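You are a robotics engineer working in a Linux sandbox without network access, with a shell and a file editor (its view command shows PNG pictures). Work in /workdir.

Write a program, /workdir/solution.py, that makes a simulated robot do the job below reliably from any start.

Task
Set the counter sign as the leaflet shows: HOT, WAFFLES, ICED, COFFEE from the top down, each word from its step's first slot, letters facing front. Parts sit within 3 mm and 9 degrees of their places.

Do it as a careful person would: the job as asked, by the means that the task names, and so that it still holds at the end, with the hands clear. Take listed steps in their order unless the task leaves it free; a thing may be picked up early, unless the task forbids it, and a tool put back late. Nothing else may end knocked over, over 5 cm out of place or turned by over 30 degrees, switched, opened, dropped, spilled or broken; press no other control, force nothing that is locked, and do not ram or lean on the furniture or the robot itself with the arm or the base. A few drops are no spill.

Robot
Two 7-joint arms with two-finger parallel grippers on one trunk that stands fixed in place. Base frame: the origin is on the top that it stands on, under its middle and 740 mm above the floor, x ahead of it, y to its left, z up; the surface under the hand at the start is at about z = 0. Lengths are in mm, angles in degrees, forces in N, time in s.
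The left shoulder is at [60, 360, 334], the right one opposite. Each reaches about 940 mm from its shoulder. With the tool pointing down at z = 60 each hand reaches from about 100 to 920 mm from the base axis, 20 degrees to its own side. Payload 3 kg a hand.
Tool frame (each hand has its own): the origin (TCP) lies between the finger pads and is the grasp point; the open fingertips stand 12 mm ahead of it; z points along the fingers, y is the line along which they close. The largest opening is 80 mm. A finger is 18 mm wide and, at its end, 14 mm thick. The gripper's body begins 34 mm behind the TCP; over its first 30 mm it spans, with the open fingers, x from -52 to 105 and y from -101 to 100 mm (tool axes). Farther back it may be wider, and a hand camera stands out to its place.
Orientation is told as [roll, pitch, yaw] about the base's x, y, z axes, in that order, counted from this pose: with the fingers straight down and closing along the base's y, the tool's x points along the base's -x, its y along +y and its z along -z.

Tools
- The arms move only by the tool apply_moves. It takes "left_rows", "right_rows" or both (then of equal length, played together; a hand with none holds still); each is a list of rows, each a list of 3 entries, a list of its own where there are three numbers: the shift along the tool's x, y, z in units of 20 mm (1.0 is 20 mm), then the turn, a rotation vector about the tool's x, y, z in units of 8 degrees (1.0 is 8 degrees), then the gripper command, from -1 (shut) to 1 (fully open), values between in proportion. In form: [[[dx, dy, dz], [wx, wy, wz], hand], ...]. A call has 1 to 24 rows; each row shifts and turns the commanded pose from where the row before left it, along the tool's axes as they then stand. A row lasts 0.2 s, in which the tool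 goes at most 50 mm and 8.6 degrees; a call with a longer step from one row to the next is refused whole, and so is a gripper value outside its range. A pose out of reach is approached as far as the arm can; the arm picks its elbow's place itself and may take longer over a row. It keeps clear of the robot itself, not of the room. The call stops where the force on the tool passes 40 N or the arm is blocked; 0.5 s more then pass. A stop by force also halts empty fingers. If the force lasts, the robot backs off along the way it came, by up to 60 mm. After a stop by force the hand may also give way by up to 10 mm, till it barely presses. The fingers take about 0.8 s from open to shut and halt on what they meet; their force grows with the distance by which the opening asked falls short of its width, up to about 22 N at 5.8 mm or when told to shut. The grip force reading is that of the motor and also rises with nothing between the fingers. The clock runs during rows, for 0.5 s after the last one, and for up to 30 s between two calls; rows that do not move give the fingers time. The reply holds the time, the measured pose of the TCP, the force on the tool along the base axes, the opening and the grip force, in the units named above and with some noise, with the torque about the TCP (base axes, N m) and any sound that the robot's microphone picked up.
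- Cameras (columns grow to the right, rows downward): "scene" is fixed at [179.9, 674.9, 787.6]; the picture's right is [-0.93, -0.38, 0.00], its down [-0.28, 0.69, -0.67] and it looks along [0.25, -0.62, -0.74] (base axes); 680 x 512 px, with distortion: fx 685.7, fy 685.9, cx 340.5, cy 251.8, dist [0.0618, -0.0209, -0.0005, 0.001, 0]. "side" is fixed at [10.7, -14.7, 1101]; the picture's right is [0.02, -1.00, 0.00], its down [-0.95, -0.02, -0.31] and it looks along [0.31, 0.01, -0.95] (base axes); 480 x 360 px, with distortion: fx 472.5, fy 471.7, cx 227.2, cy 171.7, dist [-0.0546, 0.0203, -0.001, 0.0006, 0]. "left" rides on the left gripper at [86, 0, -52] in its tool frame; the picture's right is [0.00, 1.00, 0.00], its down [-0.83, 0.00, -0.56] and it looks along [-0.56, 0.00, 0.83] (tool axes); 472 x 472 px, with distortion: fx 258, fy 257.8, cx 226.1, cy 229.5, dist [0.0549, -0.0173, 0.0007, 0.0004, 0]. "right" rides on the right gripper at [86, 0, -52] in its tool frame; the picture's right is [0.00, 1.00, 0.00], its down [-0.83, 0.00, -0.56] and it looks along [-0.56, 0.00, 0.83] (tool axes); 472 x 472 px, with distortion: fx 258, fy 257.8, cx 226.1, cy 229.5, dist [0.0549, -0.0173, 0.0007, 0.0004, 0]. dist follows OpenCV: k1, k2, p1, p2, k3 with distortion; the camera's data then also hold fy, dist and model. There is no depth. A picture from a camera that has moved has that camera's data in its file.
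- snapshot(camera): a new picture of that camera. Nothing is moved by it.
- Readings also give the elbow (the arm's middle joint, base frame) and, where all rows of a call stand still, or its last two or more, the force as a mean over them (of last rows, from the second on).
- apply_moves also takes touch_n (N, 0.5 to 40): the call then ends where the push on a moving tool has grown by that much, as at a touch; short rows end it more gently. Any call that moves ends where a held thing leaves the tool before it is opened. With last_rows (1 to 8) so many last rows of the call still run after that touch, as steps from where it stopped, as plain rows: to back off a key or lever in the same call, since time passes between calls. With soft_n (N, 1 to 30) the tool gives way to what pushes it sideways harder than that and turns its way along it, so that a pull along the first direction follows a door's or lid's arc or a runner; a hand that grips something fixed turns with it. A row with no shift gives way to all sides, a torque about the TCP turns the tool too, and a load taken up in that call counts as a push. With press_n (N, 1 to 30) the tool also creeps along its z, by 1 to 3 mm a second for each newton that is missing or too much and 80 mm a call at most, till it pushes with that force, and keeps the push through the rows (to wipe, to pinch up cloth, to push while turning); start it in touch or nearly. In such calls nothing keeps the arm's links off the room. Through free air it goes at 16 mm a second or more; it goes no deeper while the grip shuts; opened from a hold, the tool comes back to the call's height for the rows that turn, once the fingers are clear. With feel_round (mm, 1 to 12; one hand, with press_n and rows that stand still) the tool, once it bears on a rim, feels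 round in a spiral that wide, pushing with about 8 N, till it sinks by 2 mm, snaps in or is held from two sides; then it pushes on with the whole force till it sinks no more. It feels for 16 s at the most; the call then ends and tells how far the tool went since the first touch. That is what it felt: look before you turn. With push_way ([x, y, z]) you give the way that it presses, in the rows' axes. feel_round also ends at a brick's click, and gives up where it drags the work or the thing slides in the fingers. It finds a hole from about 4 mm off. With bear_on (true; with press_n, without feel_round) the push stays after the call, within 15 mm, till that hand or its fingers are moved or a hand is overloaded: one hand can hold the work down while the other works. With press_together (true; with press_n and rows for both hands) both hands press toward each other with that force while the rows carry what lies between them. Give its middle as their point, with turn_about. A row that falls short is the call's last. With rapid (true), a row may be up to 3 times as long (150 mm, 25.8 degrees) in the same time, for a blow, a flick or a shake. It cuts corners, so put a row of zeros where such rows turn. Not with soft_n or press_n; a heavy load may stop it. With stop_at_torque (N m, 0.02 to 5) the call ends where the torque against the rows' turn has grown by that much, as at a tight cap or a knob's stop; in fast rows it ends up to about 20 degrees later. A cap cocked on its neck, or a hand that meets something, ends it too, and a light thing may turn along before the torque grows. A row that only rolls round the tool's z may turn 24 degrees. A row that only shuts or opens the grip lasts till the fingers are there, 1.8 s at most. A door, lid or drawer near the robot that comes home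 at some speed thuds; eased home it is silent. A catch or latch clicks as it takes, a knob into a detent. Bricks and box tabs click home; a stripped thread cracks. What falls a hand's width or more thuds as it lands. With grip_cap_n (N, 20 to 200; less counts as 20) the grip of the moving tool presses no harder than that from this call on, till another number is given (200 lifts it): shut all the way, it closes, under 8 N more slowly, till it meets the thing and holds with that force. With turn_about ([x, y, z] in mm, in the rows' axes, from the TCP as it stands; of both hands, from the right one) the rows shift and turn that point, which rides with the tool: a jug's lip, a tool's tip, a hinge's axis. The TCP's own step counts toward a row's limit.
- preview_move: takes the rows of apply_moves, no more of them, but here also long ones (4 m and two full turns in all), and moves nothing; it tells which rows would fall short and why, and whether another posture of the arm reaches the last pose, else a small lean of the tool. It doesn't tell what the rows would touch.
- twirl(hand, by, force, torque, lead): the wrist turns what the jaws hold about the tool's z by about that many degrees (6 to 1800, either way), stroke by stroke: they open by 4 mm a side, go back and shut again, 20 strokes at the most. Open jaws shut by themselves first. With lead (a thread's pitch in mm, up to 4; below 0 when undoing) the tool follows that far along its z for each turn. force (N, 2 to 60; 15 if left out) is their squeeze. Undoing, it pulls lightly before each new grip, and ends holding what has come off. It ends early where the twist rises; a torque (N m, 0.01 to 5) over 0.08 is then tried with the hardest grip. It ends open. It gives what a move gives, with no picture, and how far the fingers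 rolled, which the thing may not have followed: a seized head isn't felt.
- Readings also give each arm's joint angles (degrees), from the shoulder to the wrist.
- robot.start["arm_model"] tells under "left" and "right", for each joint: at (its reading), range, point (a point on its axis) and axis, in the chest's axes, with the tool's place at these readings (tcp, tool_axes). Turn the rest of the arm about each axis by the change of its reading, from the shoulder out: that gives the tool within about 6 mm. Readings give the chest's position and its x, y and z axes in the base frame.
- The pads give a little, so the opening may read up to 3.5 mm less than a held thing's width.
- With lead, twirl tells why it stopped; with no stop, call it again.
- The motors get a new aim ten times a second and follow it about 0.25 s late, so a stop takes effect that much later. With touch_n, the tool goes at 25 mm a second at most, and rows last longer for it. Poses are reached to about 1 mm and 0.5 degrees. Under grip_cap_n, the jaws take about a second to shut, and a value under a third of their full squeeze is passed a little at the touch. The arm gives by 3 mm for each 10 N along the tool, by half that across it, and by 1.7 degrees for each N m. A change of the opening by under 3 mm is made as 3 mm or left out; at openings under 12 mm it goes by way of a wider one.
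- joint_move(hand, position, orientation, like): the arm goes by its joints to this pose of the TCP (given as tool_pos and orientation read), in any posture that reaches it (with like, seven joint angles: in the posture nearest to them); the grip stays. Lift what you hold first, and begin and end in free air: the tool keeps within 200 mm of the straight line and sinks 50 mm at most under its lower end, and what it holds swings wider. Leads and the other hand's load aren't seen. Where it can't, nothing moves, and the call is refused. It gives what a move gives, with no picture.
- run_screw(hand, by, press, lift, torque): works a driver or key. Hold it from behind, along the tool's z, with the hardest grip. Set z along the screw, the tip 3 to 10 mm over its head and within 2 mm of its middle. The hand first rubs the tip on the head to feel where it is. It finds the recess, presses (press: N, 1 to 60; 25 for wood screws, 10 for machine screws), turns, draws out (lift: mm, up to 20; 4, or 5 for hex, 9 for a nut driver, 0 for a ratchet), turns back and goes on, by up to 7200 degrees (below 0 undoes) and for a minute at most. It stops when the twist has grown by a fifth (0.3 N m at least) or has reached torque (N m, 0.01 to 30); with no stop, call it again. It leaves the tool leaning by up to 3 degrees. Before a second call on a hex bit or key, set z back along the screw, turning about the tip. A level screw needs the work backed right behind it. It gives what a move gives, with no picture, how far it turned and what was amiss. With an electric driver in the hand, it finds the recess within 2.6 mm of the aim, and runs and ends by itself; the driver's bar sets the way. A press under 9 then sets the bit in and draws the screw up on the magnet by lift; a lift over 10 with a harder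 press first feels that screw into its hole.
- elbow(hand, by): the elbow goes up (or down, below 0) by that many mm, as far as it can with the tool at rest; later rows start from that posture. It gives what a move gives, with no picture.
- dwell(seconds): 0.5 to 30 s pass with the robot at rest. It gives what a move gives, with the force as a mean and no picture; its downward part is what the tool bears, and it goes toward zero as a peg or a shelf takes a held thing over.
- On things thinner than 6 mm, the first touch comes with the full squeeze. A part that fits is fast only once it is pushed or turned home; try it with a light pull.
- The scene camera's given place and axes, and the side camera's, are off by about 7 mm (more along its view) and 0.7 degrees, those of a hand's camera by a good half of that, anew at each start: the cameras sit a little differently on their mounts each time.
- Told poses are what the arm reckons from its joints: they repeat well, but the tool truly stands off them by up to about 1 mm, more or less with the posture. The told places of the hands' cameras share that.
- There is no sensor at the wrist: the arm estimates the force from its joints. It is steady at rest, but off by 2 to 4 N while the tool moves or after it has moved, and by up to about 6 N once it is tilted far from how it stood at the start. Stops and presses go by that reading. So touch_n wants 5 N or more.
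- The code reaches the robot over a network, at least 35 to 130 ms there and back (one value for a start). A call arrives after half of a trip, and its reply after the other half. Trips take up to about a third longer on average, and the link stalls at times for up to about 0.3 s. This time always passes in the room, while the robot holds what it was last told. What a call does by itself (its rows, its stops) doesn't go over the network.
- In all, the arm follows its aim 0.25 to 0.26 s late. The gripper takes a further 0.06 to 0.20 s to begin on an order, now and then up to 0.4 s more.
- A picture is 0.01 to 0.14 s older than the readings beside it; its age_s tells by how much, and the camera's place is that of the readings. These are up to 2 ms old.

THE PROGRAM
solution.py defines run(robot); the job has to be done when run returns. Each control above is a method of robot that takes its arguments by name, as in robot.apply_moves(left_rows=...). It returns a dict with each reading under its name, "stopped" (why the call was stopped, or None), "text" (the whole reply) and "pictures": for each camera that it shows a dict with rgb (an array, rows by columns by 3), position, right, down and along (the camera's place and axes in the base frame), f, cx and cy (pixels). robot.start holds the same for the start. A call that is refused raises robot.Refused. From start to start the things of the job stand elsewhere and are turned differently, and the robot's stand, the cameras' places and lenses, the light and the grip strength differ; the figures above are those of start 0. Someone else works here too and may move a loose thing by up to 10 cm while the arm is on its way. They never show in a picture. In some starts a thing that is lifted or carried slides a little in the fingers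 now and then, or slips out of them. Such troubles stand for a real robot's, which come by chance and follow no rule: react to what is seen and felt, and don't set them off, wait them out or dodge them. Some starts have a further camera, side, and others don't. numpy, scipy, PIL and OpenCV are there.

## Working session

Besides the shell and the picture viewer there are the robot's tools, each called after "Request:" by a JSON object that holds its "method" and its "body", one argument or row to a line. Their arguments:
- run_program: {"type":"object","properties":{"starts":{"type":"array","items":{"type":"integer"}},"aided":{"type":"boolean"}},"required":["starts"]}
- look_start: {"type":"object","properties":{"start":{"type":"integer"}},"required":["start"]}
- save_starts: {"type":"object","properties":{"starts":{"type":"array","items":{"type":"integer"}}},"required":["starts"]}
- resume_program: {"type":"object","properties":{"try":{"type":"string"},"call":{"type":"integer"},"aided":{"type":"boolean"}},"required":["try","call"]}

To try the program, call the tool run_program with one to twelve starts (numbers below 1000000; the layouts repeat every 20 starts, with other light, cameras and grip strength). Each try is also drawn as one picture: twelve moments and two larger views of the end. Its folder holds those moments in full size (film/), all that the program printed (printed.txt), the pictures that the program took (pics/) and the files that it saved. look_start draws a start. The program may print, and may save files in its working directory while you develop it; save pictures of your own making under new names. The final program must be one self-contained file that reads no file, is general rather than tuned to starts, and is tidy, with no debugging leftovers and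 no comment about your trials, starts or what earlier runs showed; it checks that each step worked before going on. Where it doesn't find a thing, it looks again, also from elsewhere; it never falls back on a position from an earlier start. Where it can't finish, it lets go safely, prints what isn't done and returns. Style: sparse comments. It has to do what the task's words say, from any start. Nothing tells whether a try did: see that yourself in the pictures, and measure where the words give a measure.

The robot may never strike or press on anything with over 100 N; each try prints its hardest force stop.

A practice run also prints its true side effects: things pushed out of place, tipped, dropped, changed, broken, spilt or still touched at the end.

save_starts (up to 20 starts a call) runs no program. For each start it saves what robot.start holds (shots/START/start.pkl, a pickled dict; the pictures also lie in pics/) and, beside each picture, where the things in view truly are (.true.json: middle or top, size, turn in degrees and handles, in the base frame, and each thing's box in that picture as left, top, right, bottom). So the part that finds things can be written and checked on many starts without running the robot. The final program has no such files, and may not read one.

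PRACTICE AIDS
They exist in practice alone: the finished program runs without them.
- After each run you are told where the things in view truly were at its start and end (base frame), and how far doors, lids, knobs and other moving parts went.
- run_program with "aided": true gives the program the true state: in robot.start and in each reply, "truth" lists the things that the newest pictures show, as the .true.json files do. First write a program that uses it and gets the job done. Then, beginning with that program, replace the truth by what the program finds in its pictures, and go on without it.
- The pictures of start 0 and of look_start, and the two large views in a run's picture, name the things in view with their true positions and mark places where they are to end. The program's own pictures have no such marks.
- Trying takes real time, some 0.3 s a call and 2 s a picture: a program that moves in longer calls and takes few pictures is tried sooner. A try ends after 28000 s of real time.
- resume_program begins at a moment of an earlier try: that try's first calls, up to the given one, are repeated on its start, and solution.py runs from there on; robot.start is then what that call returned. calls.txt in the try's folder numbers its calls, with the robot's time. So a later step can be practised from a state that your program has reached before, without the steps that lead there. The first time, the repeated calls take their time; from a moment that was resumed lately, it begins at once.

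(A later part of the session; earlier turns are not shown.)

```bash
cd /workdir; cat src/70_job.py
```

```text
# ---------------------------------------------------------------- the job

class Job:
    def __init__(self, robot):
        readings = dict(robot.start)
        self.arms = [Arm(robot, hand, readings) for hand in HANDS]
        self.scene = Scene()
        self.proved = set()  # the steps whose words have been read back
        self.doubts = Counter()
        self.pushes = 0
        self.scans = []  # places still to be searched for missing tiles

    # ------------------------------------------------------------ getting about

    def park(self, arm):
        if arm.busy:
            self.hover(arm, tool_pose((500, 330 * arm.side, 540)), alone=False)
            arm.busy = False

    def hover(self, arm, goal, opening=None, alone=True):
        """Takes the hand to the goal, or as far down toward it as is safe without a look."""
        for other in self.arms if alone else ():
            if other is not arm:
                self.park(other)
        points = arm.points(opening or 0)
        way = (route(self.scene, arm, arm.aim, goal, points)
               or route(self.scene, arm, arm.aim, goal, points, slack=6.0))
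        if way is None:
            raise Trouble(f"the {arm.hand} arm has no way to {goal[:3, 3].round()}")
        arm.busy = True
        if distance(arm.aim, way[0]) > 1:
            arm.move(way[0], step=20)
        for hop in way[1]:
            self.feel_hold(arm)
            arm.swing(*hop)
        end, changed = lifted(goal, points, self.scene.safe_height()), False
        if opening and not arm.held:
            changed, arm.opening = abs(opening - arm.gap) > 3, opening
        if changed or distance(arm.aim, end) > 6:
            arm.move(end, step=20)

    def descend(self, arm, goal, step=10.0):
        if distance(arm.aim, goal) > 3:
            arm.move(goal, step, touch_n=12)

    def retreat(self, arm):
        goal = lifted(arm.aim, arm.points(), self.scene.safe_height() + 4)
        if distance(arm.aim, goal) > 1:
            arm.play(sweep(arm.aim, goal, step=15))

    def look(self, arm):
        """Takes a picture, and checks in it the held tile and what else it shows."""
        self.feel_hold(arm)
        view = arm.look()
        if arm.held:
            self.see_hold(arm, view)
            view.blinds.append((view.tool @ inverse(arm.hold), TILE_HALF + 1))
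        if self.scene.room and not self.scene.stand_lost:
            self.scene.review(view)
        return view

    def check_scene(self, arm):
        """Takes a picture, and gives up the step in hand if it shows that something has moved."""
        known, view = len(self.scene.loose), self.look(arm)
        if self.scene.stand_lost or len(self.scene.loose) < known:
            raise Trouble("something has been moved")
        return view

    def look_first(self, options):
        """A picture from the first of these arms and poses that has a way there, or None."""
        for arm, tool in options:
            try:
                self.hover(arm, tool, 80.0)
                self.descend(arm, lifted(tool, arm.points(), 0 if self.scene.room else 200))
                return self.look(arm)
            except Trouble:
                self.retreat(arm)
        return None

    def look_down(self, place, reach, earlier):
        arms = [arm for arm in self.arms if arm.held] or self.arms
        avoid = [view.eye for view in earlier]
        return self.look_first(overhead_views(self.scene, arms, place, reach, avoid))

    # ------------------------------------------------------------ the first look round

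    def survey(self):
        scene = self.scene = Scene()
        for arm in self.arms:
            self.park(arm)
        pairs = []
        for arm in self.arms:
            self.calibrate(arm)
            pairs.append(self.survey_side(arm))
        scene.measure_room()
        self.plan_scans()
        for arm, views in zip(self.arms, pairs):
            scene.add_standing(views, scene.trays[arm.hand][:2, 3])
        dbg('missing', scene.missing())  #DBG

    def calibrate(self, arm):
        """Finds the stand, and with it how the camera sits on the hand."""
        for x, y in ((400, 20), (430, 170), (430, -130), (500, 60)):
            first = self.look_first([(arm, tool_pose((x, y * arm.side, 330), -20 * arm.side, 25))])
            if first is None:
                continue
            arm.mount = mount_from_pads(first)
            stand, views = find_stand(first, (x - 50, y * arm.side))[0], [first]
            for yaw in (-90, -160):
                tools = []
                for turn, out, pitch in itertools.product((0, 20, 40), (0, 50), (20, 5)):
                    tool = tool_pose((0, 0, 0), (yaw + turn) * arm.side, pitch)
                    eye = stand[:3, 3] + (out, 0, 350) + tool[:3, 0] * (50, 50, 0)
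                    tools.append((arm, shifted(tool, eye - tool[:3, :3] @ arm.mount[:3, 3])))
                views += filter(None, [self.look_first(tools)])
            fit = fit_stand(stand, views, reaches=(6, 4, 2.5, 1.5), calibrate=True)
            dbg('calib', arm.hand, len(views), fit.share, fit.frame[:3, 3], yaw_of(fit.frame), fit.step[6:])  #DBG
            if fit.share > 0.8 and len(views) > 1:
                arm.mount = arm.mount @ fit.mount
                self.scene.stand = levelled(fit.frame)
                return
        raise Trouble("the stand was not found")

    def survey_side(self, arm):
        """Finds the tray on this arm's side, and the leaflet if it stands there."""
        scene = self.scene
        for x, y in ((420, 260), (380, 220), (440, 300)):
            views = [self.look_first([(arm, tool_pose((x, (y + out) * arm.side, 330), 0, 25))])
                     for out in (0, 60)]
            tray = find_tray(views, (350, (y + 30) * arm.side)) if all(views) else None
            if tray is not None:
                scene.trays[arm.hand] = tray
                points = raised_points(*views)
                leaflet = find_leaflet(points[(Boxes(stand_boxes(scene.stand)).clearance(points) > 15)
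                                              & (scene.floor(points) * (points[:, 2] < 70) == 0)])
                dbg('tray', tray[:2, 3], yaw_of(tray), leaflet and (leaflet[0][:3, 2], carry(leaflet[0], (0, -165, 27))))  #DBG
                scene.leaflets += [leaflet] if leaflet else []
                return views
        raise Trouble(f"no tray was found on the {arm.hand}")

    # ------------------------------------------------------------ looking again

    def plan_scans(self):
        front, right, left = self.scene.room
        self.scans = [(tray[:3, 3], 280) for tray in self.scene.trays.values()]
        self.scans += [(place, 330) for place in
                       lattice((260, front - 150), np.linspace(right + 170, left - 170, 4))]

    def refind_stand(self):
        scene, views = self.scene, []
        for shift in (0, 0, 120, -120):
            view = self.look_down(scene.stand[:3, 3] + (0, shift, 80), 330, views)
            if view is None:
                continue
            views.append(view)
            for stand in [scene.stand] + find_stand(view, scene.stand[:2, 3], scene.seated, 270)[:3]:
                fit = fit_stand(stand, views[-2:], scene.seated, reaches=(6, 4, 2.5, 1.5))
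                dbg('  refind', fit.frame[:3, 3], yaw_of(fit.frame), fit.count, fit.share)  #DBG
                if fit.share > 0.75 and fit.count > 25:
                    scene.stand, scene.stand_lost = levelled(fit.frame), False
                    return
        raise Trouble("the stand was not found again")

    def search(self, place, reach):
        """Looks over the table round this place for tiles that are not accounted for."""
        dbg('SEARCH', place, reach)  #DBG
        place, views = np.array([*place[:2], 0.0]), []
        place[2] = self.scene.floor(place + lattice((-30, 30), (-30, 30), [0])).max() + 15
        for _ in range(3):
            views += filter(None, [self.look_down(place, reach, views)])
        if len(views) > 1 and not self.scene.stand_lost:
            self.scene.add_fallen(views, place[:2], 0.7 * reach)

    def read_more(self):
        """Takes one more picture of the fronts of unread tiles. Tells whether there was one."""
        faces = []
        for tile in self.scene.unread():
            odds = np.exp(tile.scores - tile.scores.max()).sum(axis=0)
            for side in (0, 2):
                face = tile.frame @ FLIPS[side]
                chance = odds[side:side + 2].sum() / odds.sum()
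                if chance > 0.05 and face[2, 1] < 0.7 and len(tile.read_from) < 6:
                    faces.append((chance * (1.5 + face[0, 1]) / (1 + len(tile.read_from)), face, tile))
        faces.sort(key=lambda entry: -entry[0])
        for index, (_, _, tile) in enumerate(faces):
            order = [faces[index]] + faces[:index] + faces[index + 1:]
            weights = np.array([entry[0] for entry in order])
            weights[0] *= 2
            view = self.look_first(reading_views(self.scene, self.arms, [entry[1] for entry in order],
                                                 weights, tile.read_from))
            if view:
                dbg('read', tile.frame[:3, 3], view.tool[:3, 3], heading(view.tool))  #DBG
                tile.read_from.append(view.eye)
                self.scene.read_letters(view)
                return True
        return False

    def proofread(self, step):
        """Reads a finished word back from the front and gives up the slots that are wrong."""
        scene, keys = self.scene, [(step, slot) for slot in range(len(WORDS[step]))]
        faces = [scene.seat(*key) for key in keys]
        faces.insert(0, faces.pop(len(faces) // 2))
        view = self.look_first(reading_views(scene, self.arms, faces, np.ones(len(faces)), []))
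        if scene.stand_lost:
            return
        for key in keys if view and self.doubts[step] < 3 else ():
            scene.check_seat(view, key, read=True)
        if scene.open_slots(step):
            self.doubts[step] += 1
        else:
            self.proved.add(step)

    # ------------------------------------------------------------ handling a tile

    def feel_hold(self, arm):
        if arm.held:
            frame = arm.tool @ inverse(arm.hold)
            if arm.gap < arm.grip.width / 2:
                arm.held.frame = shifted(frame, (arm.held.frame - frame)[:3, 3] / 2)
                self.let_go(arm, 40)
                raise Trouble("a tile has slipped out")
            arm.held.frame = frame

    def see_hold(self, arm, view):
        """Follows the held tile where it has slid in the fingers."""
        frame, things, fits = view.tool @ inverse(arm.hold), self.scene.things(), {}
        for slide in (0, 1, 2, 3, 4, 5.5, 7):
            guess = shifted(frame, -UP * slide)
            fit = Fit(guess, [tile_sight(view, guess, things)], (0.4, 1, 0.4, 2, 3, 2), (2.5, 1.5),
                      axes=frame[:3, :3])
            fits[fit] = fit.clarity - 0.03 * (slide > 0) - 0.009 * slide - (fit.step[4] / 12) ** 2
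        fit = max(fits, key=fits.get)
        dbg('  in hand', carry(inverse(frame), fit.frame[:3, 3]), fit.step[3:6], fit.count, '%.2f' % fit.share, arm.gap)  #DBG
        arm.hold_known = fit.share > 0.5 or len(fit.agree) < 5
        if fit.share > 0.5:
            arm.hold = inverse(fit.frame) @ view.tool

    def let_go(self, arm, opening, frame=None):
        """Opens the fingers on a tile that now rests in this pose, or else somewhere below."""
        tile, arm.held = arm.held, None
        if frame is None:
            self.scene.lose(tile)
        else:
            tile.frame, tile.askew, tile.read_from = frame, False, []
            self.scene.loose.append(tile)
        arm.set_opening(opening)

    def aim_at(self, arm, tile, reaches):
        """Corrects a tile's place from a picture."""
        scene, view = self.scene, self.check_scene(arm)
        fit = scene.refit(tile, view, 4, reaches)
        dbg('  refit', fit.step[:6], fit.count, '%.2f' % fit.share)  #DBG
        if len(fit.agree) >= 5:
            if fit.share < 0.55:
                scene.lose(tile)
                raise Trouble("a tile is not where it was")
            tile.frame = fit.frame

    def pick(self, tile, grip):
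        arm, scene = grip.arm, self.scene
        room = next((room for room in (AMPLE, ROOMY) if grip.fits(scene, tile, tile.frame, room)[0]), TIGHT)
        self.hover(arm, shifted(tile.frame @ grip.hold, UP * 70), grip.width + room[0])
        self.aim_at(arm, tile, (6, 3, 1.5))
        self.descend(arm, shifted(tile.frame @ grip.hold, UP * 22))
        self.aim_at(arm, tile, (4, 2))
        arm.move(shifted(tile.frame @ grip.hold, UP * 19))
        if arm.play(sweep(arm.aim, tile.frame @ grip.hold, step=5), touch_n=10):
            if distance(arm.tool, tile.frame @ grip.hold) > 5:
                raise Trouble("the fingers met something on their way down")
            arm.rise(1)
        arm.set_opening(0)
        dbg('  gap', arm.gap, (inverse(tile.frame) @ arm.tool - grip.hold)[:3, 3])  #DBG
        if not -3.5 < arm.gap - grip.width < 1.5:
            scene.lose(tile)
            arm.set_opening(max(grip.width, arm.gap) + room[0])
            raise Trouble("the fingers did not close on the tile")
        scene.loose.remove(tile)
        off = (inverse(tile.frame) @ arm.tool - grip.hold)[:3, 3]
        closing = grip.hold[:3, 1]
        arm.held, arm.grip, arm.hold = tile, grip, shifted(grip.hold, off - closing * (off @ closing))

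    def insert(self, arm, key):
        scene, views = self.scene, []

        def over(height):
            return shifted(arm.placing(scene.seat(*key)), UP * height)

        self.hover(arm, over(50))
        for height in (22, 13):
            views.append(self.look(arm))
            fit = fit_stand(scene.stand, views, scene.seated)
            dbg('  stand', fit.step[[0, 1, 2, 5]], fit.count, '%.2f' % fit.share)  #DBG
            if scene.stand_lost or fit.share < 0.5:
                scene.stand_lost = True
                raise Trouble("the stand is not where it was")
            if not arm.hold_known:
                raise Trouble("the tile sits askew in the fingers")
            scene.stand = levelled(fit.frame)
            self.descend(arm, over(height), step=10 if height > 20 else 5)
        arm.play(sweep(arm.aim, over(0.5), step=3), touch_n=14)
        dbg('  down', (inverse(over(0)) @ arm.tool)[:3, 3], arm.read('ft_force'))  #DBG
        if (arm.tool - over(0))[2, 3] > 2.5:
            arm.move(over(11.5))
            arm.play([arm.aim] * 3, press_n=6, feel_round=3)
            dbg('  FEEL', (inverse(over(0)) @ arm.tool)[:3, 3], arm.read('ft_force'))  #DBG
        self.feel_hold(arm)
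        if (arm.tool - over(0))[2, 3] > 4.5:
            raise Trouble("the tile does not go into its slot")
        scene.seated[key], arm.held = arm.held, None
        arm.set_opening(arm.grip.width + TIGHT[0])
        arm.rise(25)
        scene.check_seat(arm.look(), key)

    def put_down(self, arm, rest):
        self.hover(arm, shifted(arm.placing(rest), UP * 60))
        self.check_scene(arm)
        goal = arm.placing(rest)
        if not arm.play(sweep(arm.aim, shifted(goal, UP * 8), step=10), touch_n=10):
            arm.play(sweep(arm.aim, shifted(goal, -UP / 2), step=2), touch_n=12)
        dbg('  put', (arm.tool - goal)[:3, 3], arm.read('ft_force'))  #DBG
        self.feel_hold(arm)
        off = (arm.tool - goal)[:3, 3]
        if off[2] > 20:
            raise Trouble("something is in the way of the tile")
        landed = shifted(rest, off * (1, 1, 0)) if off[2] < 4 and arm.hold_known else None
        self.let_go(arm, arm.grip.width + 10, landed)
        arm.rise(40)

    def set_aside(self, arm):
        """Puts a tile that is still in the fingers on any free spot."""
        self.feel_hold(arm)
        scene, tile = self.scene, arm.held
        for side in (UP, np.array(arm.grip.key[1:4])):
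            moves = itertools.islice(transfers(scene, tile, [arm.grip], side), tile.failures["aside"], None)
            for _, rest in moves:
                if route(scene, arm, arm.aim, arm.placing(rest), arm.points()):
                    tile.failures["aside"] += 1
                    self.put_down(arm, rest)
                    return
        tile.failures["aside"] = 0
        raise Trouble("there is no place for the tile in the fingers")

    def release(self, arm):
        """Lowers the held tile wherever the hand is until it touches, and lets go."""
        arm.play(sweep(arm.aim, shifted(arm.aim, -UP * arm.aim[2, 3]), step=5), touch_n=6)
        self.let_go(arm, arm.grip.width + 10)
        self.retreat(arm)

    def carry_out(self, tile, grip, target, key=None):
        dbg('MOVE', tile.letter, tile.frame[:3, 3], '%.0f' % yaw_of(tile.frame), grip.key, key or target[:3, 3])  #DBG
        tile.moves += 1
        try:
            self.pick(tile, grip)
            if key:
                self.insert(grip.arm, key)
            else:
                self.put_down(grip.arm, target)
                tile.failures.clear()
        except Trouble:
            tile.failures[grip.key] += not self.scene.stand_lost
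            raise

    def fill(self, key):
        """Moves a tile one stage toward this slot. Tells whether there was a way to."""
        scene, seat = self.scene, self.scene.seat(*key)
        seating = [] if scene.blocked(seat) else seating_grips(scene, self.arms, seat)
        if not seating:
            return self.shift_any(scene.loose_near([seat], 130), 3) or self.push_stand(key[0])
        tiles = [tile for tile in scene.loose if tile.letter == WORDS[key[0]][key[1]]]
        moves = [(tile, *move) for tile in tiles
                 if (move := choose_move(scene, self.arms, tile, seating, seat))]
        if moves:
            tile, grip, target = min(moves, key=lambda move: (
                move[2] is not seat, -move[0].moves,
                np.linalg.norm(move[1].arm.kinematics.shoulder - move[0].frame[:3, 3])))
            self.carry_out(tile, grip, target, key if target is seat else None)
            return True
        return self.shift_any(scene.loose_near([tile.frame for tile in tiles], 130), 1)

    def shift_any(self, tiles, limit=MOST_MOVES):
        """Moves one of these tiles to an open place, or stands it up. Tells whether one was."""
        seating = seating_grips(self.scene, self.arms)
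        for tile in sorted(tiles, key=lambda tile: tile.moves):
            move = tile.moves < limit and choose_move(self.scene, self.arms, tile, seating)
            if move:
                self.carry_out(tile, *move)
                return True
        return False

    def push_stand(self, step):
        """Eases the stand back where it has come too close to the robot. Tells whether it did."""
        plan = self.pushes < 3 and plan_push(self.scene, self.arms, self.scene.open_slots(step))
        if plan:
            arm, tool, way = plan
            dbg('PUSH', arm.hand, tool[:3, 3], way)  #DBG
            self.pushes += 1
            self.hover(arm, tool, 80.0)
            self.check_scene(arm)
            self.descend(arm, tool)
            back, self.scene.stand_lost = self.scene.stand[:3, 1], True
            arm.play(sweep(arm.aim, shifted(tool, back * (way + 10)), step=3), touch_n=32)
            dbg('  pushed', arm.tool[:3, 3], arm.read('ft_force'))  #DBG
            arm.move(shifted(arm.aim, -4 * back))
            self.retreat(arm)
        return bool(plan)

    # ------------------------------------------------------------ the whole

    def advance(self):
        """Does the next thing that is to be done. Tells whether there was one."""
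        scene = self.scene
        if scene.stand_lost:
            self.refind_stand()
        for tile in scene.lost:
            if tile.searches < 2:
                tile.searches += 1
                self.search(tile.frame[:3, 3], (280, 400)[tile.searches - 1])
                return True
        for arm in self.arms:
            if arm.held:
                self.set_aside(arm)
                return True
        if scene.missing() and self.scans:
            self.search(*self.scans.pop(0))
            return True
        if not scene.missing():
            self.plan_scans()
        if self.shift_any(scene.strays()) or self.read_more() or self.shift_any(scene.unread()):
            return True
        for step in range(len(WORDS)):
            open_keys = scene.open_slots(step)
            if not open_keys and step not in self.proved:
                self.proofread(step)
                return True
            if any(self.fill(key) for key in open_keys):
                return True
        return False

    def attempt(self, action, *arguments):
        """Returns what the action returns; after trouble, lifts the hands clear and returns None."""
        try:
            return action(*arguments)
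        except Exception as trouble:  # whatever went wrong, the hands have to get clear
            print(f"Trouble: {trouble}.")
            dbg('TROUBLE', trouble if isinstance(trouble, Trouble) else 'EXC ' + traceback.format_exc())  #DBG
        self.proved.clear()
        for arm in self.arms:
            with contextlib.suppress(Trouble):
                self.retreat(arm)
        return None

    def run(self):
        troubles = 0
        for _ in range(2):
            if self.scene.room is None:
                self.attempt(self.survey)
        for _ in range(300 if self.scene.room else 0):
            busy = self.attempt(self.advance)
            troubles += busy is None
            if busy is False or troubles > 40:
                break
        for arm in self.arms:
            for action in (self.set_aside, self.set_aside, self.release):
                if arm.held:
                    self.attempt(action, arm)
            self.attempt(self.park, arm)
        for step, word in enumerate(WORDS):
            left = [word[slot] for _, slot in self.scene.open_slots(step)]
            print(f"Not done: {word} lacks {', '.join(left)}." if left else f"{word} is set.")


def run(robot):
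    Job(robot).run()
```

```bash
cd /workdir; cat src/60_plan.py; cat src/50_scene.py
```

```text
# ---------------------------------------------------------------- planning

# Room for a grip: the opening beyond the tile's width, the margins of the fingers and of the hand.
AMPLE, ROOMY, TIGHT = (14.0, 1.5, 6.0), (8.0, 1.5, 5.0), (3.5, 0.3, 1.5)
MOST_MOVES = 12  # of one tile


def has_room(scene, arm, tools, points, margin, skip=None, slack=0.0):
    """For each tool pose: whether these points of the hand keep clear of things, walls and robot."""
    solids, column = scene.solids(skip), np.abs(arm.kinematics.shoulder)
    front, right, left = scene.room or (np.inf, -np.inf, np.inf)
    for tool in tools:
        cloud = carry(tool, points)
        x, y, _ = cloud.T
        free = min(spread(np.c_[x, np.abs(y)] - column[:2]).min() - 108,
                   front - x.max(), y.min() - right, left - y.max())
        yield free > -slack and (solids.near(cloud, np.max(margin)).clearance(cloud) > margin - slack).all()


def clear(scene, arm, tools, points, margin, skip=None):
    """Which tool poses the arm reaches with these points of the hand clear of everything."""
    tools = np.asarray(tools).reshape(-1, 4, 4)
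    good, _, wrist, elbow = arm.kinematics.solve(tools)
    good &= scene.solids(skip).clearance(np.stack([wrist, elbow], axis=1)).min(axis=1) > 70
    good[good] = list(has_room(scene, arm, tools[good], points, margin, skip))
    return good


def lifted(tool, points, height):
    """The tool's pose, raised if need be till all these points are above that height."""
    return shifted(tool, UP * max(height - carry(tool, points)[:, 2].min(), 0))


def hops_through(scene, arm, stops, points, skip, slack):
    """Short joint moves from stop to stop, each as the poses on its way and its last angles."""
    easy, postures, _, _ = arm.kinematics.solve(np.array(stops), slack)
    if not easy[1:].all():
        return None
    hops = []
    for start, end, first, last in zip(stops, stops[1:], postures, postures[1:]):
        count = int(max(distance(start, end) / 250, np.abs(last - first).max() / 100)) + 1
        angles = np.linspace(first, last, 8 * count + 1)[1:]
        tools = [arm.kinematics.forward(posture) for posture in angles[:-1]] + [end]
        if (min(carry(tool, points)[:, 2].min() for tool in tools) < scene.safe_height() - slack / 2
                or not all(has_room(scene, arm, tools[not hops:], points, 10.0, skip, slack))):
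            return None
        hops += [(tools[i:i + 8], angles[i + 7]) for i in range(0, len(tools), 8)]
    return hops


def route(scene, arm, start, goal, points, skip=None, slack=0.0):
    """A pose to rise to and the hops that lead from there to above the goal, or None."""
    under_other_hand = (max(start[2, 3], goal[2, 3]) > 400
                        and min(start[1, 3] * arm.side, goal[1, 3] * arm.side) < -100)
    for heights, detour in itertools.product(((4, 30, 60), (100, 160)), range(5)):
        for height in scene.safe_height() + np.array(heights):
            first, last = (lifted(tool, points, height) for tool in (start, goal))
            out, back = (shifted(tool, (80, 0, 0)) for tool in (first, last))
            vias = ([], [arm.gate], [out], [back], [out, arm.gate, back])[detour]
            if under_other_hand and detour not in (1, 4):
                continue
            if distance(first, start) < 1 or arm.kinematics.solve(first[None], slack)[0][0]:
                hops = hops_through(scene, arm, [first, *vias, last], points, skip, slack)
                if hops:
                    return first, hops
    return None


class Grip:
    """One way for one arm to hold a tile that rests with this side up; hold is in its frame."""

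    def __init__(self, arm, side, yaw, lean=0.0, shift=0.0):
        axes, half = lying_axes(side)
        along, across = half[:2] if yaw % 180 == 0 else half[1::-1]
        sin, cos = abs(np.sin(np.radians(lean))), np.cos(np.radians(lean))
        depth = min(GRIP_DEPTH + 9 * sin, 2 * half[2] - 2)
        place = (shift * max(along - 9, 0), 0, half[2] - depth + FINGERTIP * cos + 9 * sin)
        self.hold = axes @ pose(turn=UP * yaw) @ tool_pose(place, pitch=lean)
        self.arm, self.width, self.key = arm, 2 * across, (arm.hand, *side, yaw, lean, shift)

    def fits(self, scene, tile, frames, room):
        """At which of these poses of the tile the hand has room to come and go."""
        spare, for_fingers, for_body = room
        tools = np.asarray(frames).reshape(-1, 4, 4) @ self.hold
        good, points = tools[:, 2, 2] < -0.4, hand_points(self.width + spare)
        margin = np.where(points[:, 2] > -30, for_fingers, for_body)
        for height in (*(tools[:, 2, 3] + [[0], [30], [70]]), scene.safe_height() + 60):
            if good.any():
                tools[:, 2, 3] = height
                good[good] = clear(scene, self.arm, tools[good], points, margin, tile)
        return good


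def plain_grips(arms, side, shifts):
    return [Grip(arm, side, yaw, lean, shift) for lean in (0, 20, -20, 35, -32, 45, 52, 58)
            for shift in shifts for arm in arms for yaw in (0, 180, 90, 270)]


def tipping_grips(arms, side, end):
    """Grips on a lying tile from its top (1) or its foot (-1), which also reach it standing."""
    grips = [Grip(arm, side, yaw, lean, np.sign(lean))
             for lean in (50, -30, 46, -26) for arm in arms for yaw in (90, 270)]
    return [grip for grip in grips if grip.hold[2, 3] * end > 0]


def transfers(scene, tile, grips, side, then=None, away=0.0):
    """Grips and free places, with this side up, to which they can take the tile for a next grip."""
    spots = scene.free_spots(tile, 24 if side[2] else 32, away)[:150] if grips else []
    for first in range(0, len(spots), 6):
        rests = np.array([resting_pose(spot, side, yaw_of(scene.stand) + turn)
                          for spot in spots[first:first + 6]
                          for turn in (0, 45, -45, 90, -90, 135, -135, 180)])
        if then is not None:
            rests = rests[np.any([grip.fits(scene, tile, rests, AMPLE) for grip in then], axis=0)]
        for grip in grips if len(rests) else ():
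            for rest in rests[grip.fits(scene, tile, rests, AMPLE)][:1]:
                yield grip, rest


def seating_grips(scene, arms, seat=None):
    """The grips with which a tile can be set into this seat."""
    grips = [Grip(arm, UP, yaw) for arm in arms for yaw in (0, 180)]
    return [grip for grip in grips if seat is None or (
        grip.fits(scene, None, seat, TIGHT)[0]
        and route(scene, grip.arm, grip.arm.gate, seat @ grip.hold, with_tile(grip.hold, grip.width)))]


def plan_moves(scene, arms, tile, seating, seat=None):
    """Grips on a tile and where each takes it: to the seat, to a better pose, or just elsewhere."""
    arms = sorted(arms, key=lambda arm: np.linalg.norm(arm.kinematics.shoulder - tile.frame[:3, 3]))
    seating = sorted(seating, key=lambda grip: arms.index(grip.arm))
    side = upper_side(tile.frame)
    if side[2] > 0:
        tips = []
    elif side[2] == 0:
        tips = [(tipping_grips(arms, side, 1), UP, seating)]
    else:
        tips = [(tipping_grips(arms, flank, -1), flank, tipping_grips(arms, flank, 1))
                for flank in np.array([(1, 0, 0), (-1, 0, 0), (0, -1, 0), (0, 1, 0)])]
    for room in (ROOMY, TIGHT):
        def usable(grips):
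            return [grip for grip in grips if grip.fits(scene, tile, tile.frame, room)[0]]

        if seat is not None and not tips:
            yield from ((grip, seat) for grip in usable(seating))
        if tile.moves >= MOST_MOVES:
            continue
        for grips, new_side, then in tips:
            yield from itertools.islice(transfers(scene, tile, usable(grips), new_side, then), 4)
        grips = usable(plain_grips(arms, side, [0])) or usable(plain_grips(arms, side, [-1, 1]))
        then = [grip for tip in tips[:2] for grip in tip[0]] or seating
        away = 70 if seat is None or tile.moves else 0
        yield from itertools.islice(transfers(scene, tile, grips, side, then, away), 12)


def choose_move(scene, arms, tile, seating, seat=None):
    """The first planned move that has a way and has not gone wrong yet, or else least often."""
    failed = []
    for grip, target in plan_moves(scene, arms, tile, seating, seat):
        arm, start = grip.arm, tile.frame @ grip.hold
        if (tile.failures[grip.key] < 3
                and route(scene, arm, arm.gate, start, hand_points(grip.width + AMPLE[0]), tile)
                and route(scene, arm, start, target @ grip.hold, with_tile(grip.hold, grip.width), tile)):
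            if not tile.failures[grip.key]:
                return grip, target
            failed.append((grip, target))
    return min(failed, key=lambda move: tile.failures[move[0].key], default=None)


def plan_push(scene, arms, keys):
    """An arm, its pose at a riser and the least push backward that brings these slots in reach."""
    moved = copy.copy(scene)
    moved.loose, moved.lost = [], []
    for way in (0, 15, 25, 35, 45, 60, None):
        moved.stand = scene.stand @ pose((0, way or 0, 0))
        if all(seating_grips(moved, arms, moved.seat(*key)) for key in keys):
            break
    if not way:
        return None
    points = hand_points(80)
    # The fingertips lead and push low on the riser, as the stand would rock if pushed higher.
    for step, lean, way_round, arm in itertools.product((0, 1), (25, 15), (1, -1), arms):
        hold = tool_pose((0, 0, 0), -90 * way_round, lean * way_round)
        tips = carry(hold, points[points[:, 2] > 0])
        hold[1, 3] = (step - 1) * STEP_DEPTH - 5 - tips[:, 1].max()
        hold[2, 3] = STEP_TOPS[step] + 4 - tips[:, 2].min()
        if all(clear(state, arm, [shifted(state.stand @ hold, UP * up) for up in (0, 20, 40, 70)],
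                     points, 2.0).all() for state in (scene, moved)):
            return arm, scene.stand @ hold, way
    return None


def viewpoints(target, azimuths, elevations, heights, mount):
    """Tool poses at these heights whose camera sees the target from these directions."""
    tools = []
    for azimuth, swing, pitch in lattice(azimuths, (0, -30, 30, -60, 60), (-15, 5, 25)):
        tool = tool_pose((0, 0, 0), azimuth + 180 + swing, pitch)
        base = target - tool[:3, :3] @ mount[:3, 3]
        for elevation, height in lattice(elevations, heights):
            ray = pose(turn=(0, 0, azimuth))[:3, :3] @ pose(turn=(0, -elevation, 0))[:3, 0]
            tools.append(shifted(tool, base + ray * (height - base[2]) / ray[2]))
    return np.array(tools)


def reading_worth(camera, faces, things=None):
    """How well the camera would show each of these tile fronts."""
    points = np.array([carry(face, lattice((-10, 10), [-TILE_HALF[1]], (-6, 18))) for face in faces])
    toward = camera.eye - points.mean(axis=1)
    facing = -(unit(toward) * np.array([face[:3, 1] for face in faces])).sum(axis=1)
    detail = facing * camera.focal[0] ** 2 / (toward ** 2).sum(axis=1)
    seen = camera.frames(camera.project(points), 25)
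    if things is not None:
        seen &= ~things.hide(points, camera.eye)
    return np.clip(detail, 0, 1.3) ** 1.5 * (facing > 0.3) * seen.mean(axis=1) ** 3


def best_views(scene, arms, target, directions, worth, avoid, apart=50):
    """Arms and tool poses for the pictures of the highest worth, away from earlier ones."""
    options = []
    for arm in arms:
        tools = viewpoints(target, *directions, arm.mount)
        for tool in tools[arm.kinematics.solve(tools)[0] & (tools[:, 2, 3] > target[2] + 60)]:
            camera = Camera(arm.lens, tool @ arm.mount)
            if all(np.linalg.norm(camera.eye - eye) > apart for eye in avoid):
                ease = (1.2 if arm.busy else 1) * (1 - distance(tool, arm.aim) / 5000
                                                   - abs(wrap(heading(tool) - heading(arm.aim))) / 2000)
                ease *= 1 if target[1] * arm.side > -100 else 0.6
                options.append((ease * worth(camera, None), ease, arm, tool, camera))
    ranked, points = [], hand_points(80)
    for hope, ease, arm, tool, camera in sorted(options, key=lambda option: -option[0]):
        if hope <= (sorted(entry[0] for entry in ranked)[-3] if len(ranked) >= 3 else 0):
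            break
        if clear(scene, arm, tool, points, 20.0)[0]:
            value = ease * worth(camera, Boxes(scene.things() + hand_boxes(tool, 80)))
            ranked += [(value, arm, tool)] if value > 0 else []
    return [entry[1:] for entry in sorted(ranked, key=lambda entry: -entry[0])[:3]]


def reading_views(scene, arms, faces, weights, avoid):
    """Views of these tile fronts, above all of the first; closer ones once others have failed."""
    face = faces[0]
    heights = scene.safe_height() + 22 + np.array((0, 50) if len(avoid) < 3 else (-55, -25, 0, 50))
    azimuths = np.degrees(np.arctan2(-face[1, 1], -face[0, 1])) + np.array([0, -25, 25, -50, 50])
    directions = ((np.arange(0, 360, 60), (60, 80), heights) if face[2, 1] < -0.7
                  else (azimuths, (30, 37, 44, 52, 60), heights))

    def worth(camera, things):
        each = reading_worth(camera, faces, things)
        return each @ weights * (each[0] > 0.05)

    return best_views(scene, arms, face[:3, 3] + UP * 6, directions, worth, avoid)


def overhead_views(scene, arms, place, reach, avoid):
    """Views from above of the table round this place."""
    ring = place + lattice((-0.3, 0, 0.3), (-0.3, 0, 0.3), [0]) * reach

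    def worth(camera, things):
        seen = camera.frames(camera.project(ring), 30)
        if things is not None:
            seen &= ~things.hide(ring, camera.eye, spare=60)
        return seen[4] * seen.mean() * unit(camera.eye - place)[2] ** 2

    directions = np.arange(0, 360, 45), (82, 70, 55), [place[2] + reach - 85]
    return best_views(scene, arms, place, directions, worth, avoid, 0.3 * reach)


# ---------------------------------------------------------------- what is known of the table

class Tile:
    """A loose tile. Once its letter is read, its frame is the tile's own."""

    def __init__(self, frame, upright=0.0, askew=False):
        self.frame, self.askew = frame, askew
        self.scores = np.zeros((len(LETTERS), len(FLIPS)))
        self.scores[:, 1::2] -= upright
        self.letter = None
        self.read_from = []
        self.searches = self.moves = 0
        self.failures = Counter()

    @property
    def box(self):
        return self.frame, TILE_HALF


class Scene:
    def __init__(self):
        self.stand = None
        self.stand_lost = False
        self.trays = {}
        self.leaflets = []
        self.loose = []
        self.lost = []
        self.seated = {}
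        self.room = None

    def seat(self, step, slot):
        return seat_pose(self.stand, step, slot)

    def things(self, skip=None):
        """Everything that stands up from the table."""
        boxes = self.leaflets + [tile.box for tile in self.loose if tile is not skip]
        if self.stand is not None:
            boxes += stand_boxes(self.stand) + [(self.seat(*key), TILE_HALF) for key in self.seated]
        return boxes

    def solids(self, skip=None):
        return Boxes(self.things(skip) + FIXTURES
                     + [box for tray in self.trays.values() for box in tray_boxes(tray)])

    def floor(self, points):
        """The height of the table, tray or step under these points."""
        height = np.zeros(np.shape(points)[:-1])
        plates = [tray_boxes(tray)[0] for tray in self.trays.values()] + stand_boxes(self.stand)
        for frame, half in plates:
            over = (np.abs(carry(inverse(frame), points)[..., :2]) < half[:2]).all(axis=-1)
            height = np.where(over, frame[2, 3] + half[2], height)
        return height

    def measure_room(self):
        """The stretch of table that the things on it show to be free of walls."""
        corners = np.concatenate([carry(tray, lattice((-1, 1), (-1, 1), [0]) * (*TRAY_HALF, 0))
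                                  for tray in self.trays.values()])
        self.room = (corners[:, 0].max() + 170, corners[:, 1].min() - 120, corners[:, 1].max() + 120)

    def safe_height(self):
        """Above this nothing is in the way, even if the stand has been pushed aside."""
        if self.room is None:
            return 230.0
        if self.lost or self.strays():
            return STEP_TOPS[-1] + 2 * TILE_HALF[2] + 12
        tops = [STEP_TOPS[step] + 2 * TILE_HALF[2] - SLOT_DEPTH for step, _ in self.seated]
        return max(STEP_TOPS + tuple(tops)) + 12

    def missing(self):
        return sum(map(len, WORDS)) - len(self.seated) - len(self.loose)

    def open_slots(self, step):
        return [(step, slot) for slot in range(len(WORDS[step])) if (step, slot) not in self.seated]

    def unread(self):
        return [tile for tile in self.loose if tile.letter is None]

    def loose_near(self, frames, reach):
        """The loose tiles round these places, the nearest first."""
        gaps = {tile: min((distance(tile.frame, frame) for frame in frames), default=0)
                for tile in self.loose}
        return sorted((tile for tile in gaps if 0 < gaps[tile] < reach), key=gaps.get)

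    def name_tiles(self):
        """Gives each tile its letter once that is clearly the likeliest of those left."""
        while True:
            left = Counter("".join(WORDS))
            left.subtract(tile.letter for tile in [*self.seated.values(), *self.loose])
            spent = np.array([[-15.0 * (left[letter] < 1)] for letter in LETTERS])
            best = (6.0, None, None)
            for tile in self.unread():
                scores = (tile.scores + spent).ravel()
                second, first = np.argsort(scores)[-2:]
                if scores[first] - scores[second] > best[0]:
                    best = (scores[first] - scores[second], tile, first)
            _, tile, index = best
            if tile is None:
                return
            tile.letter = LETTERS[index // len(FLIPS)]
            tile.frame = tile.frame @ FLIPS[index % len(FLIPS)]
            dbg('  named', tile.letter, tile.frame[:3, 3], '%.0f' % yaw_of(tile.frame), 'margin %.0f' % best[0])  #DBG

    def fit_tile(self, frame, views, skip=None, freedom=(4, 4, 0.7, 0, 0, 6), reaches=(4, 2.5, 1.5),
                 lit_top=False):
        things = self.things(skip)
        sights = [tile_sight(view, frame, things, lit_top) for view in views]
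        return Fit(frame, sights, freedom, reaches)

    def refit(self, tile, view, play, reaches=(3, 1.5)):
        tilt = 4 * tile.askew
        freedom = (play, play, 0.3 + tilt / 2, tilt, tilt, 1.5 * play)
        return self.fit_tile(tile.frame, [view], tile, freedom, reaches)

    def lose(self, tile):
        dbg('  LOST', tile.letter, tile.frame[:3, 3])  #DBG
        if tile in self.loose:
            self.loose.remove(tile)
        tile.searches = 0
        self.lost.append(tile)

    def review(self, view):
        """Gives up the stand and the tiles that this picture shows to have left their places."""
        if distance(view.frame, self.stand) < 450:
            fit = fit_stand(self.stand, [view], self.seated, [tile.box for tile in self.loose], (3, 1.5))
            if len(fit.agree) >= 25 and (fit.share < 0.45 or distance(fit.frame, self.stand) > 6):
                dbg('  STAND LOST', len(fit.agree), fit.share, fit.step[:3])  #DBG
                self.stand_lost = True
                return
        for tile in list(self.loose):
            if distance(view.frame, tile.frame) < 380:
                fits = (self.refit(tile, view, *way) for way in ((1.5, (3, 1.5)), (3, (6, 3, 1.5))))
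                if all(len(fit.agree) >= 12 and fit.share < 0.45 for fit in fits):
                    self.lose(tile)

    def check_seat(self, view, key, read=False):
        """Gives up a slot whose tile this picture shows to be gone, too high or of another letter."""
        tile = self.seated.pop(key)
        tile.frame = self.seat(*key)
        fit = self.fit_tile(tile.frame, [view], None, (0.7, 0.7, 3, 1, 1, 1), (5, 3, 1.5))
        scores = read_tile(view, fit.frame, self.things()) if read else np.zeros_like(tile.scores)
        doubt = scores.max() - scores[LETTERS.index(tile.letter), 0]
        dbg('  seat', tile.letter, fit.step[:3], len(fit.agree), '%.2f' % fit.share, 'doubt %.0f of %.0f' % (doubt, np.ptp(scores)))  #DBG
        if len(fit.agree) >= 8 and fit.share < 0.4:
            self.lose(tile)
        elif doubt > 20:
            self.loose.append(Tile(tile.frame))
        elif fit.count >= 8 and fit.step[2] > 6:
            tile.frame = fit.frame
            self.loose.append(tile)
        else:
            self.seated[key] = tile

    def blocked(self, seat):
        """Whether a loose tile is in or over this seat."""
        column = carry(seat, lattice((-11, 0, 11), (-5, 5), (-5, 5, 15, 25, 35)))
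        return bool(Boxes(tile.box for tile in self.loose).clearance(column).min() < 2)

    def on_stand(self, frame):
        return bool(self.floor(frame[:3, 3]) > TRAY_FLOOR)

    def strays(self):
        """The loose tiles that have come to rest on the stand."""
        return [tile for tile in self.loose if self.on_stand(tile.frame)]

    def add(self, tile):
        """Enters a tile that was found; one that has not moved after all keeps its letter."""
        frame = tile.frame
        if self.lost:
            old = min(self.lost, key=lambda lost: distance(lost.frame, frame))
            self.lost.remove(old)
            tile.moves = old.moves
            for flip in FLIPS if old.letter and distance(old.frame, frame) < 4 else ():
                if np.linalg.norm(turn_between(old.frame, frame @ flip)) < 10:
                    tile.frame, tile.letter, tile.failures = frame @ flip, old.letter, old.failures
        self.loose.append(tile)

    def read_letters(self, view):
        for tile in self.unread():
            fit = self.refit(tile, view, 1.5)
            if fit.share > 0.65:
                others = [(frame, half + 1) for frame, half in self.things(tile)]
                tile.scores += read_tile(view, fit.frame, others)
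        self.name_tiles()

    def add_standing(self, views, middle, half=280.0):
        """Adds the standing tiles that all these pictures agree on."""
        height = TRAY_FLOOR + 2 * TILE_HALF[2]
        for place, yaw, _ in find_tops(views[0], views[0].grey, middle, half, height)[:60]:
            place[2] = min(self.floor(place), TRAY_FLOOR) + TILE_HALF[2]
            things = self.things()
            if not self.missing():
                return
            if Boxes(things).clearance(place[None])[0] < 5 or not views[0].shows(place + UP * 22, things):
                continue
            fit = self.fit_tile(level_pose(place, yaw), views, freedom=(5, 5, 1.5, 0, 0, 8), lit_top=True)
            if fit.share > 0.8 and fit.count >= 14 and abs(fit.step[2]) < 4:
                frame = self.fit_tile(level_pose((*fit.frame[:2, 3], place[2]), yaw_of(fit.frame)),
                                      views, freedom=(5, 5, 0, 0, 0, 8), lit_top=True).frame
                self.add(Tile(frame, upright=10.0))
                dbg('  tile', frame[:3, 3], '%.0f' % yaw_of(frame), fit.count, '%.2f %.1f' % (fit.share, fit.step[2]))  #DBG

    def seeds(self, view, middle, half):
        """Rough poses of unknown tiles in this picture, with any side up, on the table or a step."""
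        known, seeds, areas = Boxes(self.things()), [], [(0.0, middle, half)]
        if spread(self.stand[:2, 3] - middle) < half + 120:
            areas += [(frame[2, 3] * 2, frame[:2, 3], 150.0) for frame, _ in stand_boxes(self.stand)]
        for side, (ground, centre, span) in itertools.product(np.eye(3), areas):
            sizes = np.rint(2 * lying_axes(side)[1]).astype(int)
            tops = find_tops(view, view.rgb[..., 2], centre, span, ground + sizes[2] + 2, sizes, 0.03)
            for top, yaw, score in tops[:40]:
                near = self.floor(top + lattice((-12, 0, 12), (-12, 0, 12), [0]))
                frame = resting_pose(np.r_[top[:2], ground or min(near[4], TRAY_FLOOR)], side, yaw)
                if (np.abs(near - ground).min() < 5 and known.clearance(frame[None, :3, 3])[0] > 3
                        and not known.hide(top[None], view.eye, 0)[0]):
                    seeds.append((score, frame))
        return [frame for _, frame in sorted(seeds, key=lambda seed: -seed[0])[:20]]

    def pale(self, frame, views):
        """Whether the upper face of a tile in this pose shows much paler than the stand."""
        axes, half = lying_axes(upper_side(frame))
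        top = carry(frame @ axes, lattice((-0.8, 0, 0.8), (-0.7, 0, 0.7), [1]) * half)
        steps = carry(self.stand, [slot_middle(*key) - (0, 15, 0) for key in SLOTS])
        ratios = []
        for view in views:
            seen = [view.project(points[view.shows(points, self.things())]) for points in (top, steps)]
            if min(map(len, seen)) > 4:
                face, wood = (np.median(view.sample(view.grey, pixels)) for pixels in seen)
                ratios.append(face / wood)
        return bool(ratios) and np.median(ratios) > 1.35

    def add_fallen(self, views, middle, half):
        """Adds tiles in any pose that all these pictures agree on, the clearest first."""
        seeds = [seed for view in views for seed in self.seeds(view, middle, half)]
        seats = [self.seat(*key) for key in SLOTS if key not in self.seated]
        seeds += [seat for seat in seats if self.pale(seat, views)]
        finds = []
        for seed in seeds:
            for tilt, bonus in ((0, 1.15), (8, 1.0)):
                freedom = (5, 5, 0.5 + tilt / 2, tilt, tilt, 8)
                fit = self.fit_tile(seed, views, None, freedom, (5, 3))
                if fit.share > 0.45:
                    fit = self.fit_tile(fit.frame, views, None, freedom, (3, 2, 1.5))
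                    finds.append((fit.support * fit.share * bonus, fit, tilt > 0))
        for _, fit, askew in sorted(finds, key=lambda find: -find[0]):
            core = carry(fit.frame, lattice((-8, 0, 8), [0], (-16, 0, 16)))
            core = core[core[:, 2] > fit.frame[2, 3] - 10]  # the foot may be in a slot
            if (self.missing() and fit.share > 0.75 and fit.count >= 20
                    and self.solids().clearance(core).min() > 2
                    and (not self.on_stand(fit.frame) or self.pale(fit.frame, views))):
                dbg('  fallen', fit.frame[:3, 3], fit.frame[2, :3], askew, fit.count, '%.2f %.1f' % (fit.share, fit.support))  #DBG
                self.add(Tile(fit.frame, askew=askew))

    def free_spots(self, tile, radius, away=0.0):
        """Places on the trays and the table with level room around them, the nearest first."""
        front, right, left = self.room
        spots = lattice(np.arange(190, front - 70, 30), np.arange(right + 110, left - 110, 30), [6])
        uneven = self.things(tile)
        for tray in self.trays.values():
            spots = np.r_[spots, carry(tray, lattice((-60, -50, 50, 60), np.arange(-100, 101, 25), [6]))]
            uneven += tray_boxes(tray)[1:] + [(tray @ pose((x, 0, 0)), np.array([13, 112, 10]))
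                                              for x in RAILS]
        spots = spots[Boxes(uneven).clearance(spots) > radius]
        spots[:, 2] = self.floor(spots)
        far = np.linalg.norm(spots - tile.frame[:3, 3], axis=1)
        cost = far + 500 * (spots[:, 2] == 0) + 1000 * (far < away)
        return spots[np.argsort(cost)]
```

View /workdir/runs/034_start9617/film.png

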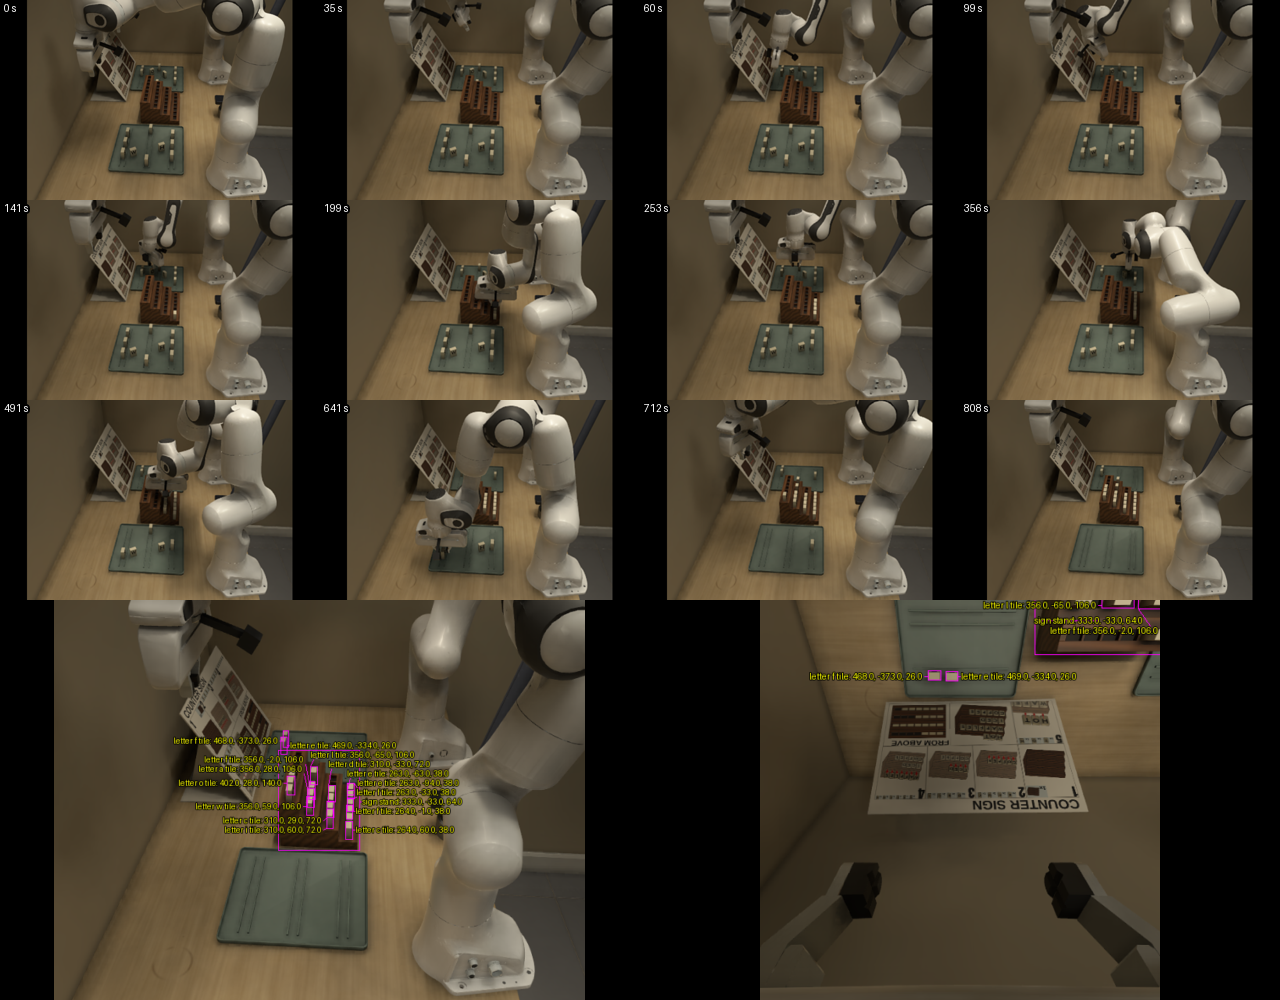

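```bash
cd /workdir; ./build.sh; tail -30 runs/034_start9617/calls.txt | cut -c1-160; cat src/90_debug.py
```

```text
1981 solution.py
467 751.5 s joint_move
468 752.9 s joint_move
469 755.1 s joint_move
470 757.2 s joint_move
471 758.9 s joint_move
472 760.1 s joint_move
473 761.4 s apply_moves
474 761.6 s snapshot
475 766.8 s apply_moves
476 767.0 s snapshot
477 767.8 s apply_moves
478 769.3 s apply_moves
479 770.3 s apply_moves
480 772.8 s apply_moves
481 774.0 s joint_move
482 775.4 s joint_move
483 775.5 s snapshot
484 777.8 s apply_moves
485 778.0 s snapshot
486 779.2 s apply_moves
487 780.8 s apply_moves
488 782.1 s apply_moves
489 783.2 s apply_moves
490 783.3 s snapshot
491 794.9 s joint_move
492 796.3 s apply_moves
493 796.5 s snapshot
494 804.3 s joint_move
495 806.0 s joint_move
496 808.1 s joint_move


import time, traceback, pickle
np.set_printoptions(precision=2, suppress=True, linewidth=200)
_out, _views, _state = [], [], {'t': 0, 'calls': 0}
import builtins
_print = builtins.print
def print(*a):
    if 'Not done' in a[0]: _print(*a)
def dbg(*a):
    _out.append('%6.1f ' % _state['t'] + ' '.join(str(np.round(x, 2)) if isinstance(x, float) else str(x) for x in a))
def dbg_view(arm, view, picture):
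    job = _state['job']
    p = {k: v for k, v in picture.items() if k != 'rgb'}
    p['jpg'] = cv2.imencode('.png', picture['rgb'], [cv2.IMWRITE_PNG_COMPRESSION, 1])[1]
    _views.append(dict(picture=p, tool=view.tool, gap=view.gap, mount=arm.mount, hand=arm.hand, hold=arm.hold if arm.held else None,
        stand=job.scene.stand, seated={k: t.letter for k, t in job.scene.seated.items()}, loose=[(t.frame, t.letter) for t in job.scene.loose], trays=dict(job.scene.trays), leaflets=list(job.scene.leaflets), t=_state['t'], truth=_state.get('truth')))
    view.index = len(_views) - 1
    dbg('  [view %d]' % view.index)
def dbg_move(arm, goal, stopped, kind):
    reply = arm.readings
    _state['t'] = reply['time']
    if stopped: dbg('  STOP', kind, stopped[:100])
    for line in reply['text'].split('\n'):
        if 'sound' in line or 'heard' in line: dbg('  SOUND', line)
    e = arm.kinematics.solve(arm.tool[None])[3][0]
    if np.linalg.norm(e - arm.read('elbow')) > 45: dbg('  ELBOW', kind, e, arm.read('elbow'))
    dbg('    mv', kind, arm.hand[0], goal[:3, 3].round(), (arm.tool - goal)[:3, 3], 'gap', arm.gap)
class _Spy:
    def __init__(s, robot): s._r = robot
    def __getattr__(s, n):
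        f = getattr(s._r, n)
        if n in ('start', 'Refused'): return f
        def g(**k):
            r = f(**k); _state['calls'] += 1
            if n == 'snapshot': _state['truth'] = r.get('truth')
            return r
        return g
def run(robot):
    t0, c0 = time.time(), time.process_time()
    try:
        _state['job'] = Job(_Spy(robot))
        _state['job'].run()
    except Exception:
        dbg('EXC', traceback.format_exc())
        _print('EXC', traceback.format_exc().split('\n')[-2])
    s = _state['job'].scene
    dbg('END seated', len(s.seated), 'calls', _state['calls'], 'real %.0f cpu %.0f' % (time.time() - t0, time.process_time() - c0))
    _print(_out[-1], 'sounds', sum('SOUND' in l for l in _out), 'troubles', sum('TROUBLE' in l for l in _out), 'feel', sum('FEEL' in l for l in _out))
    open('out.txt', 'w').write('\n'.join(_out) + '\n')
    pickle.dump(_views, open('views.pkl', 'wb'))
```

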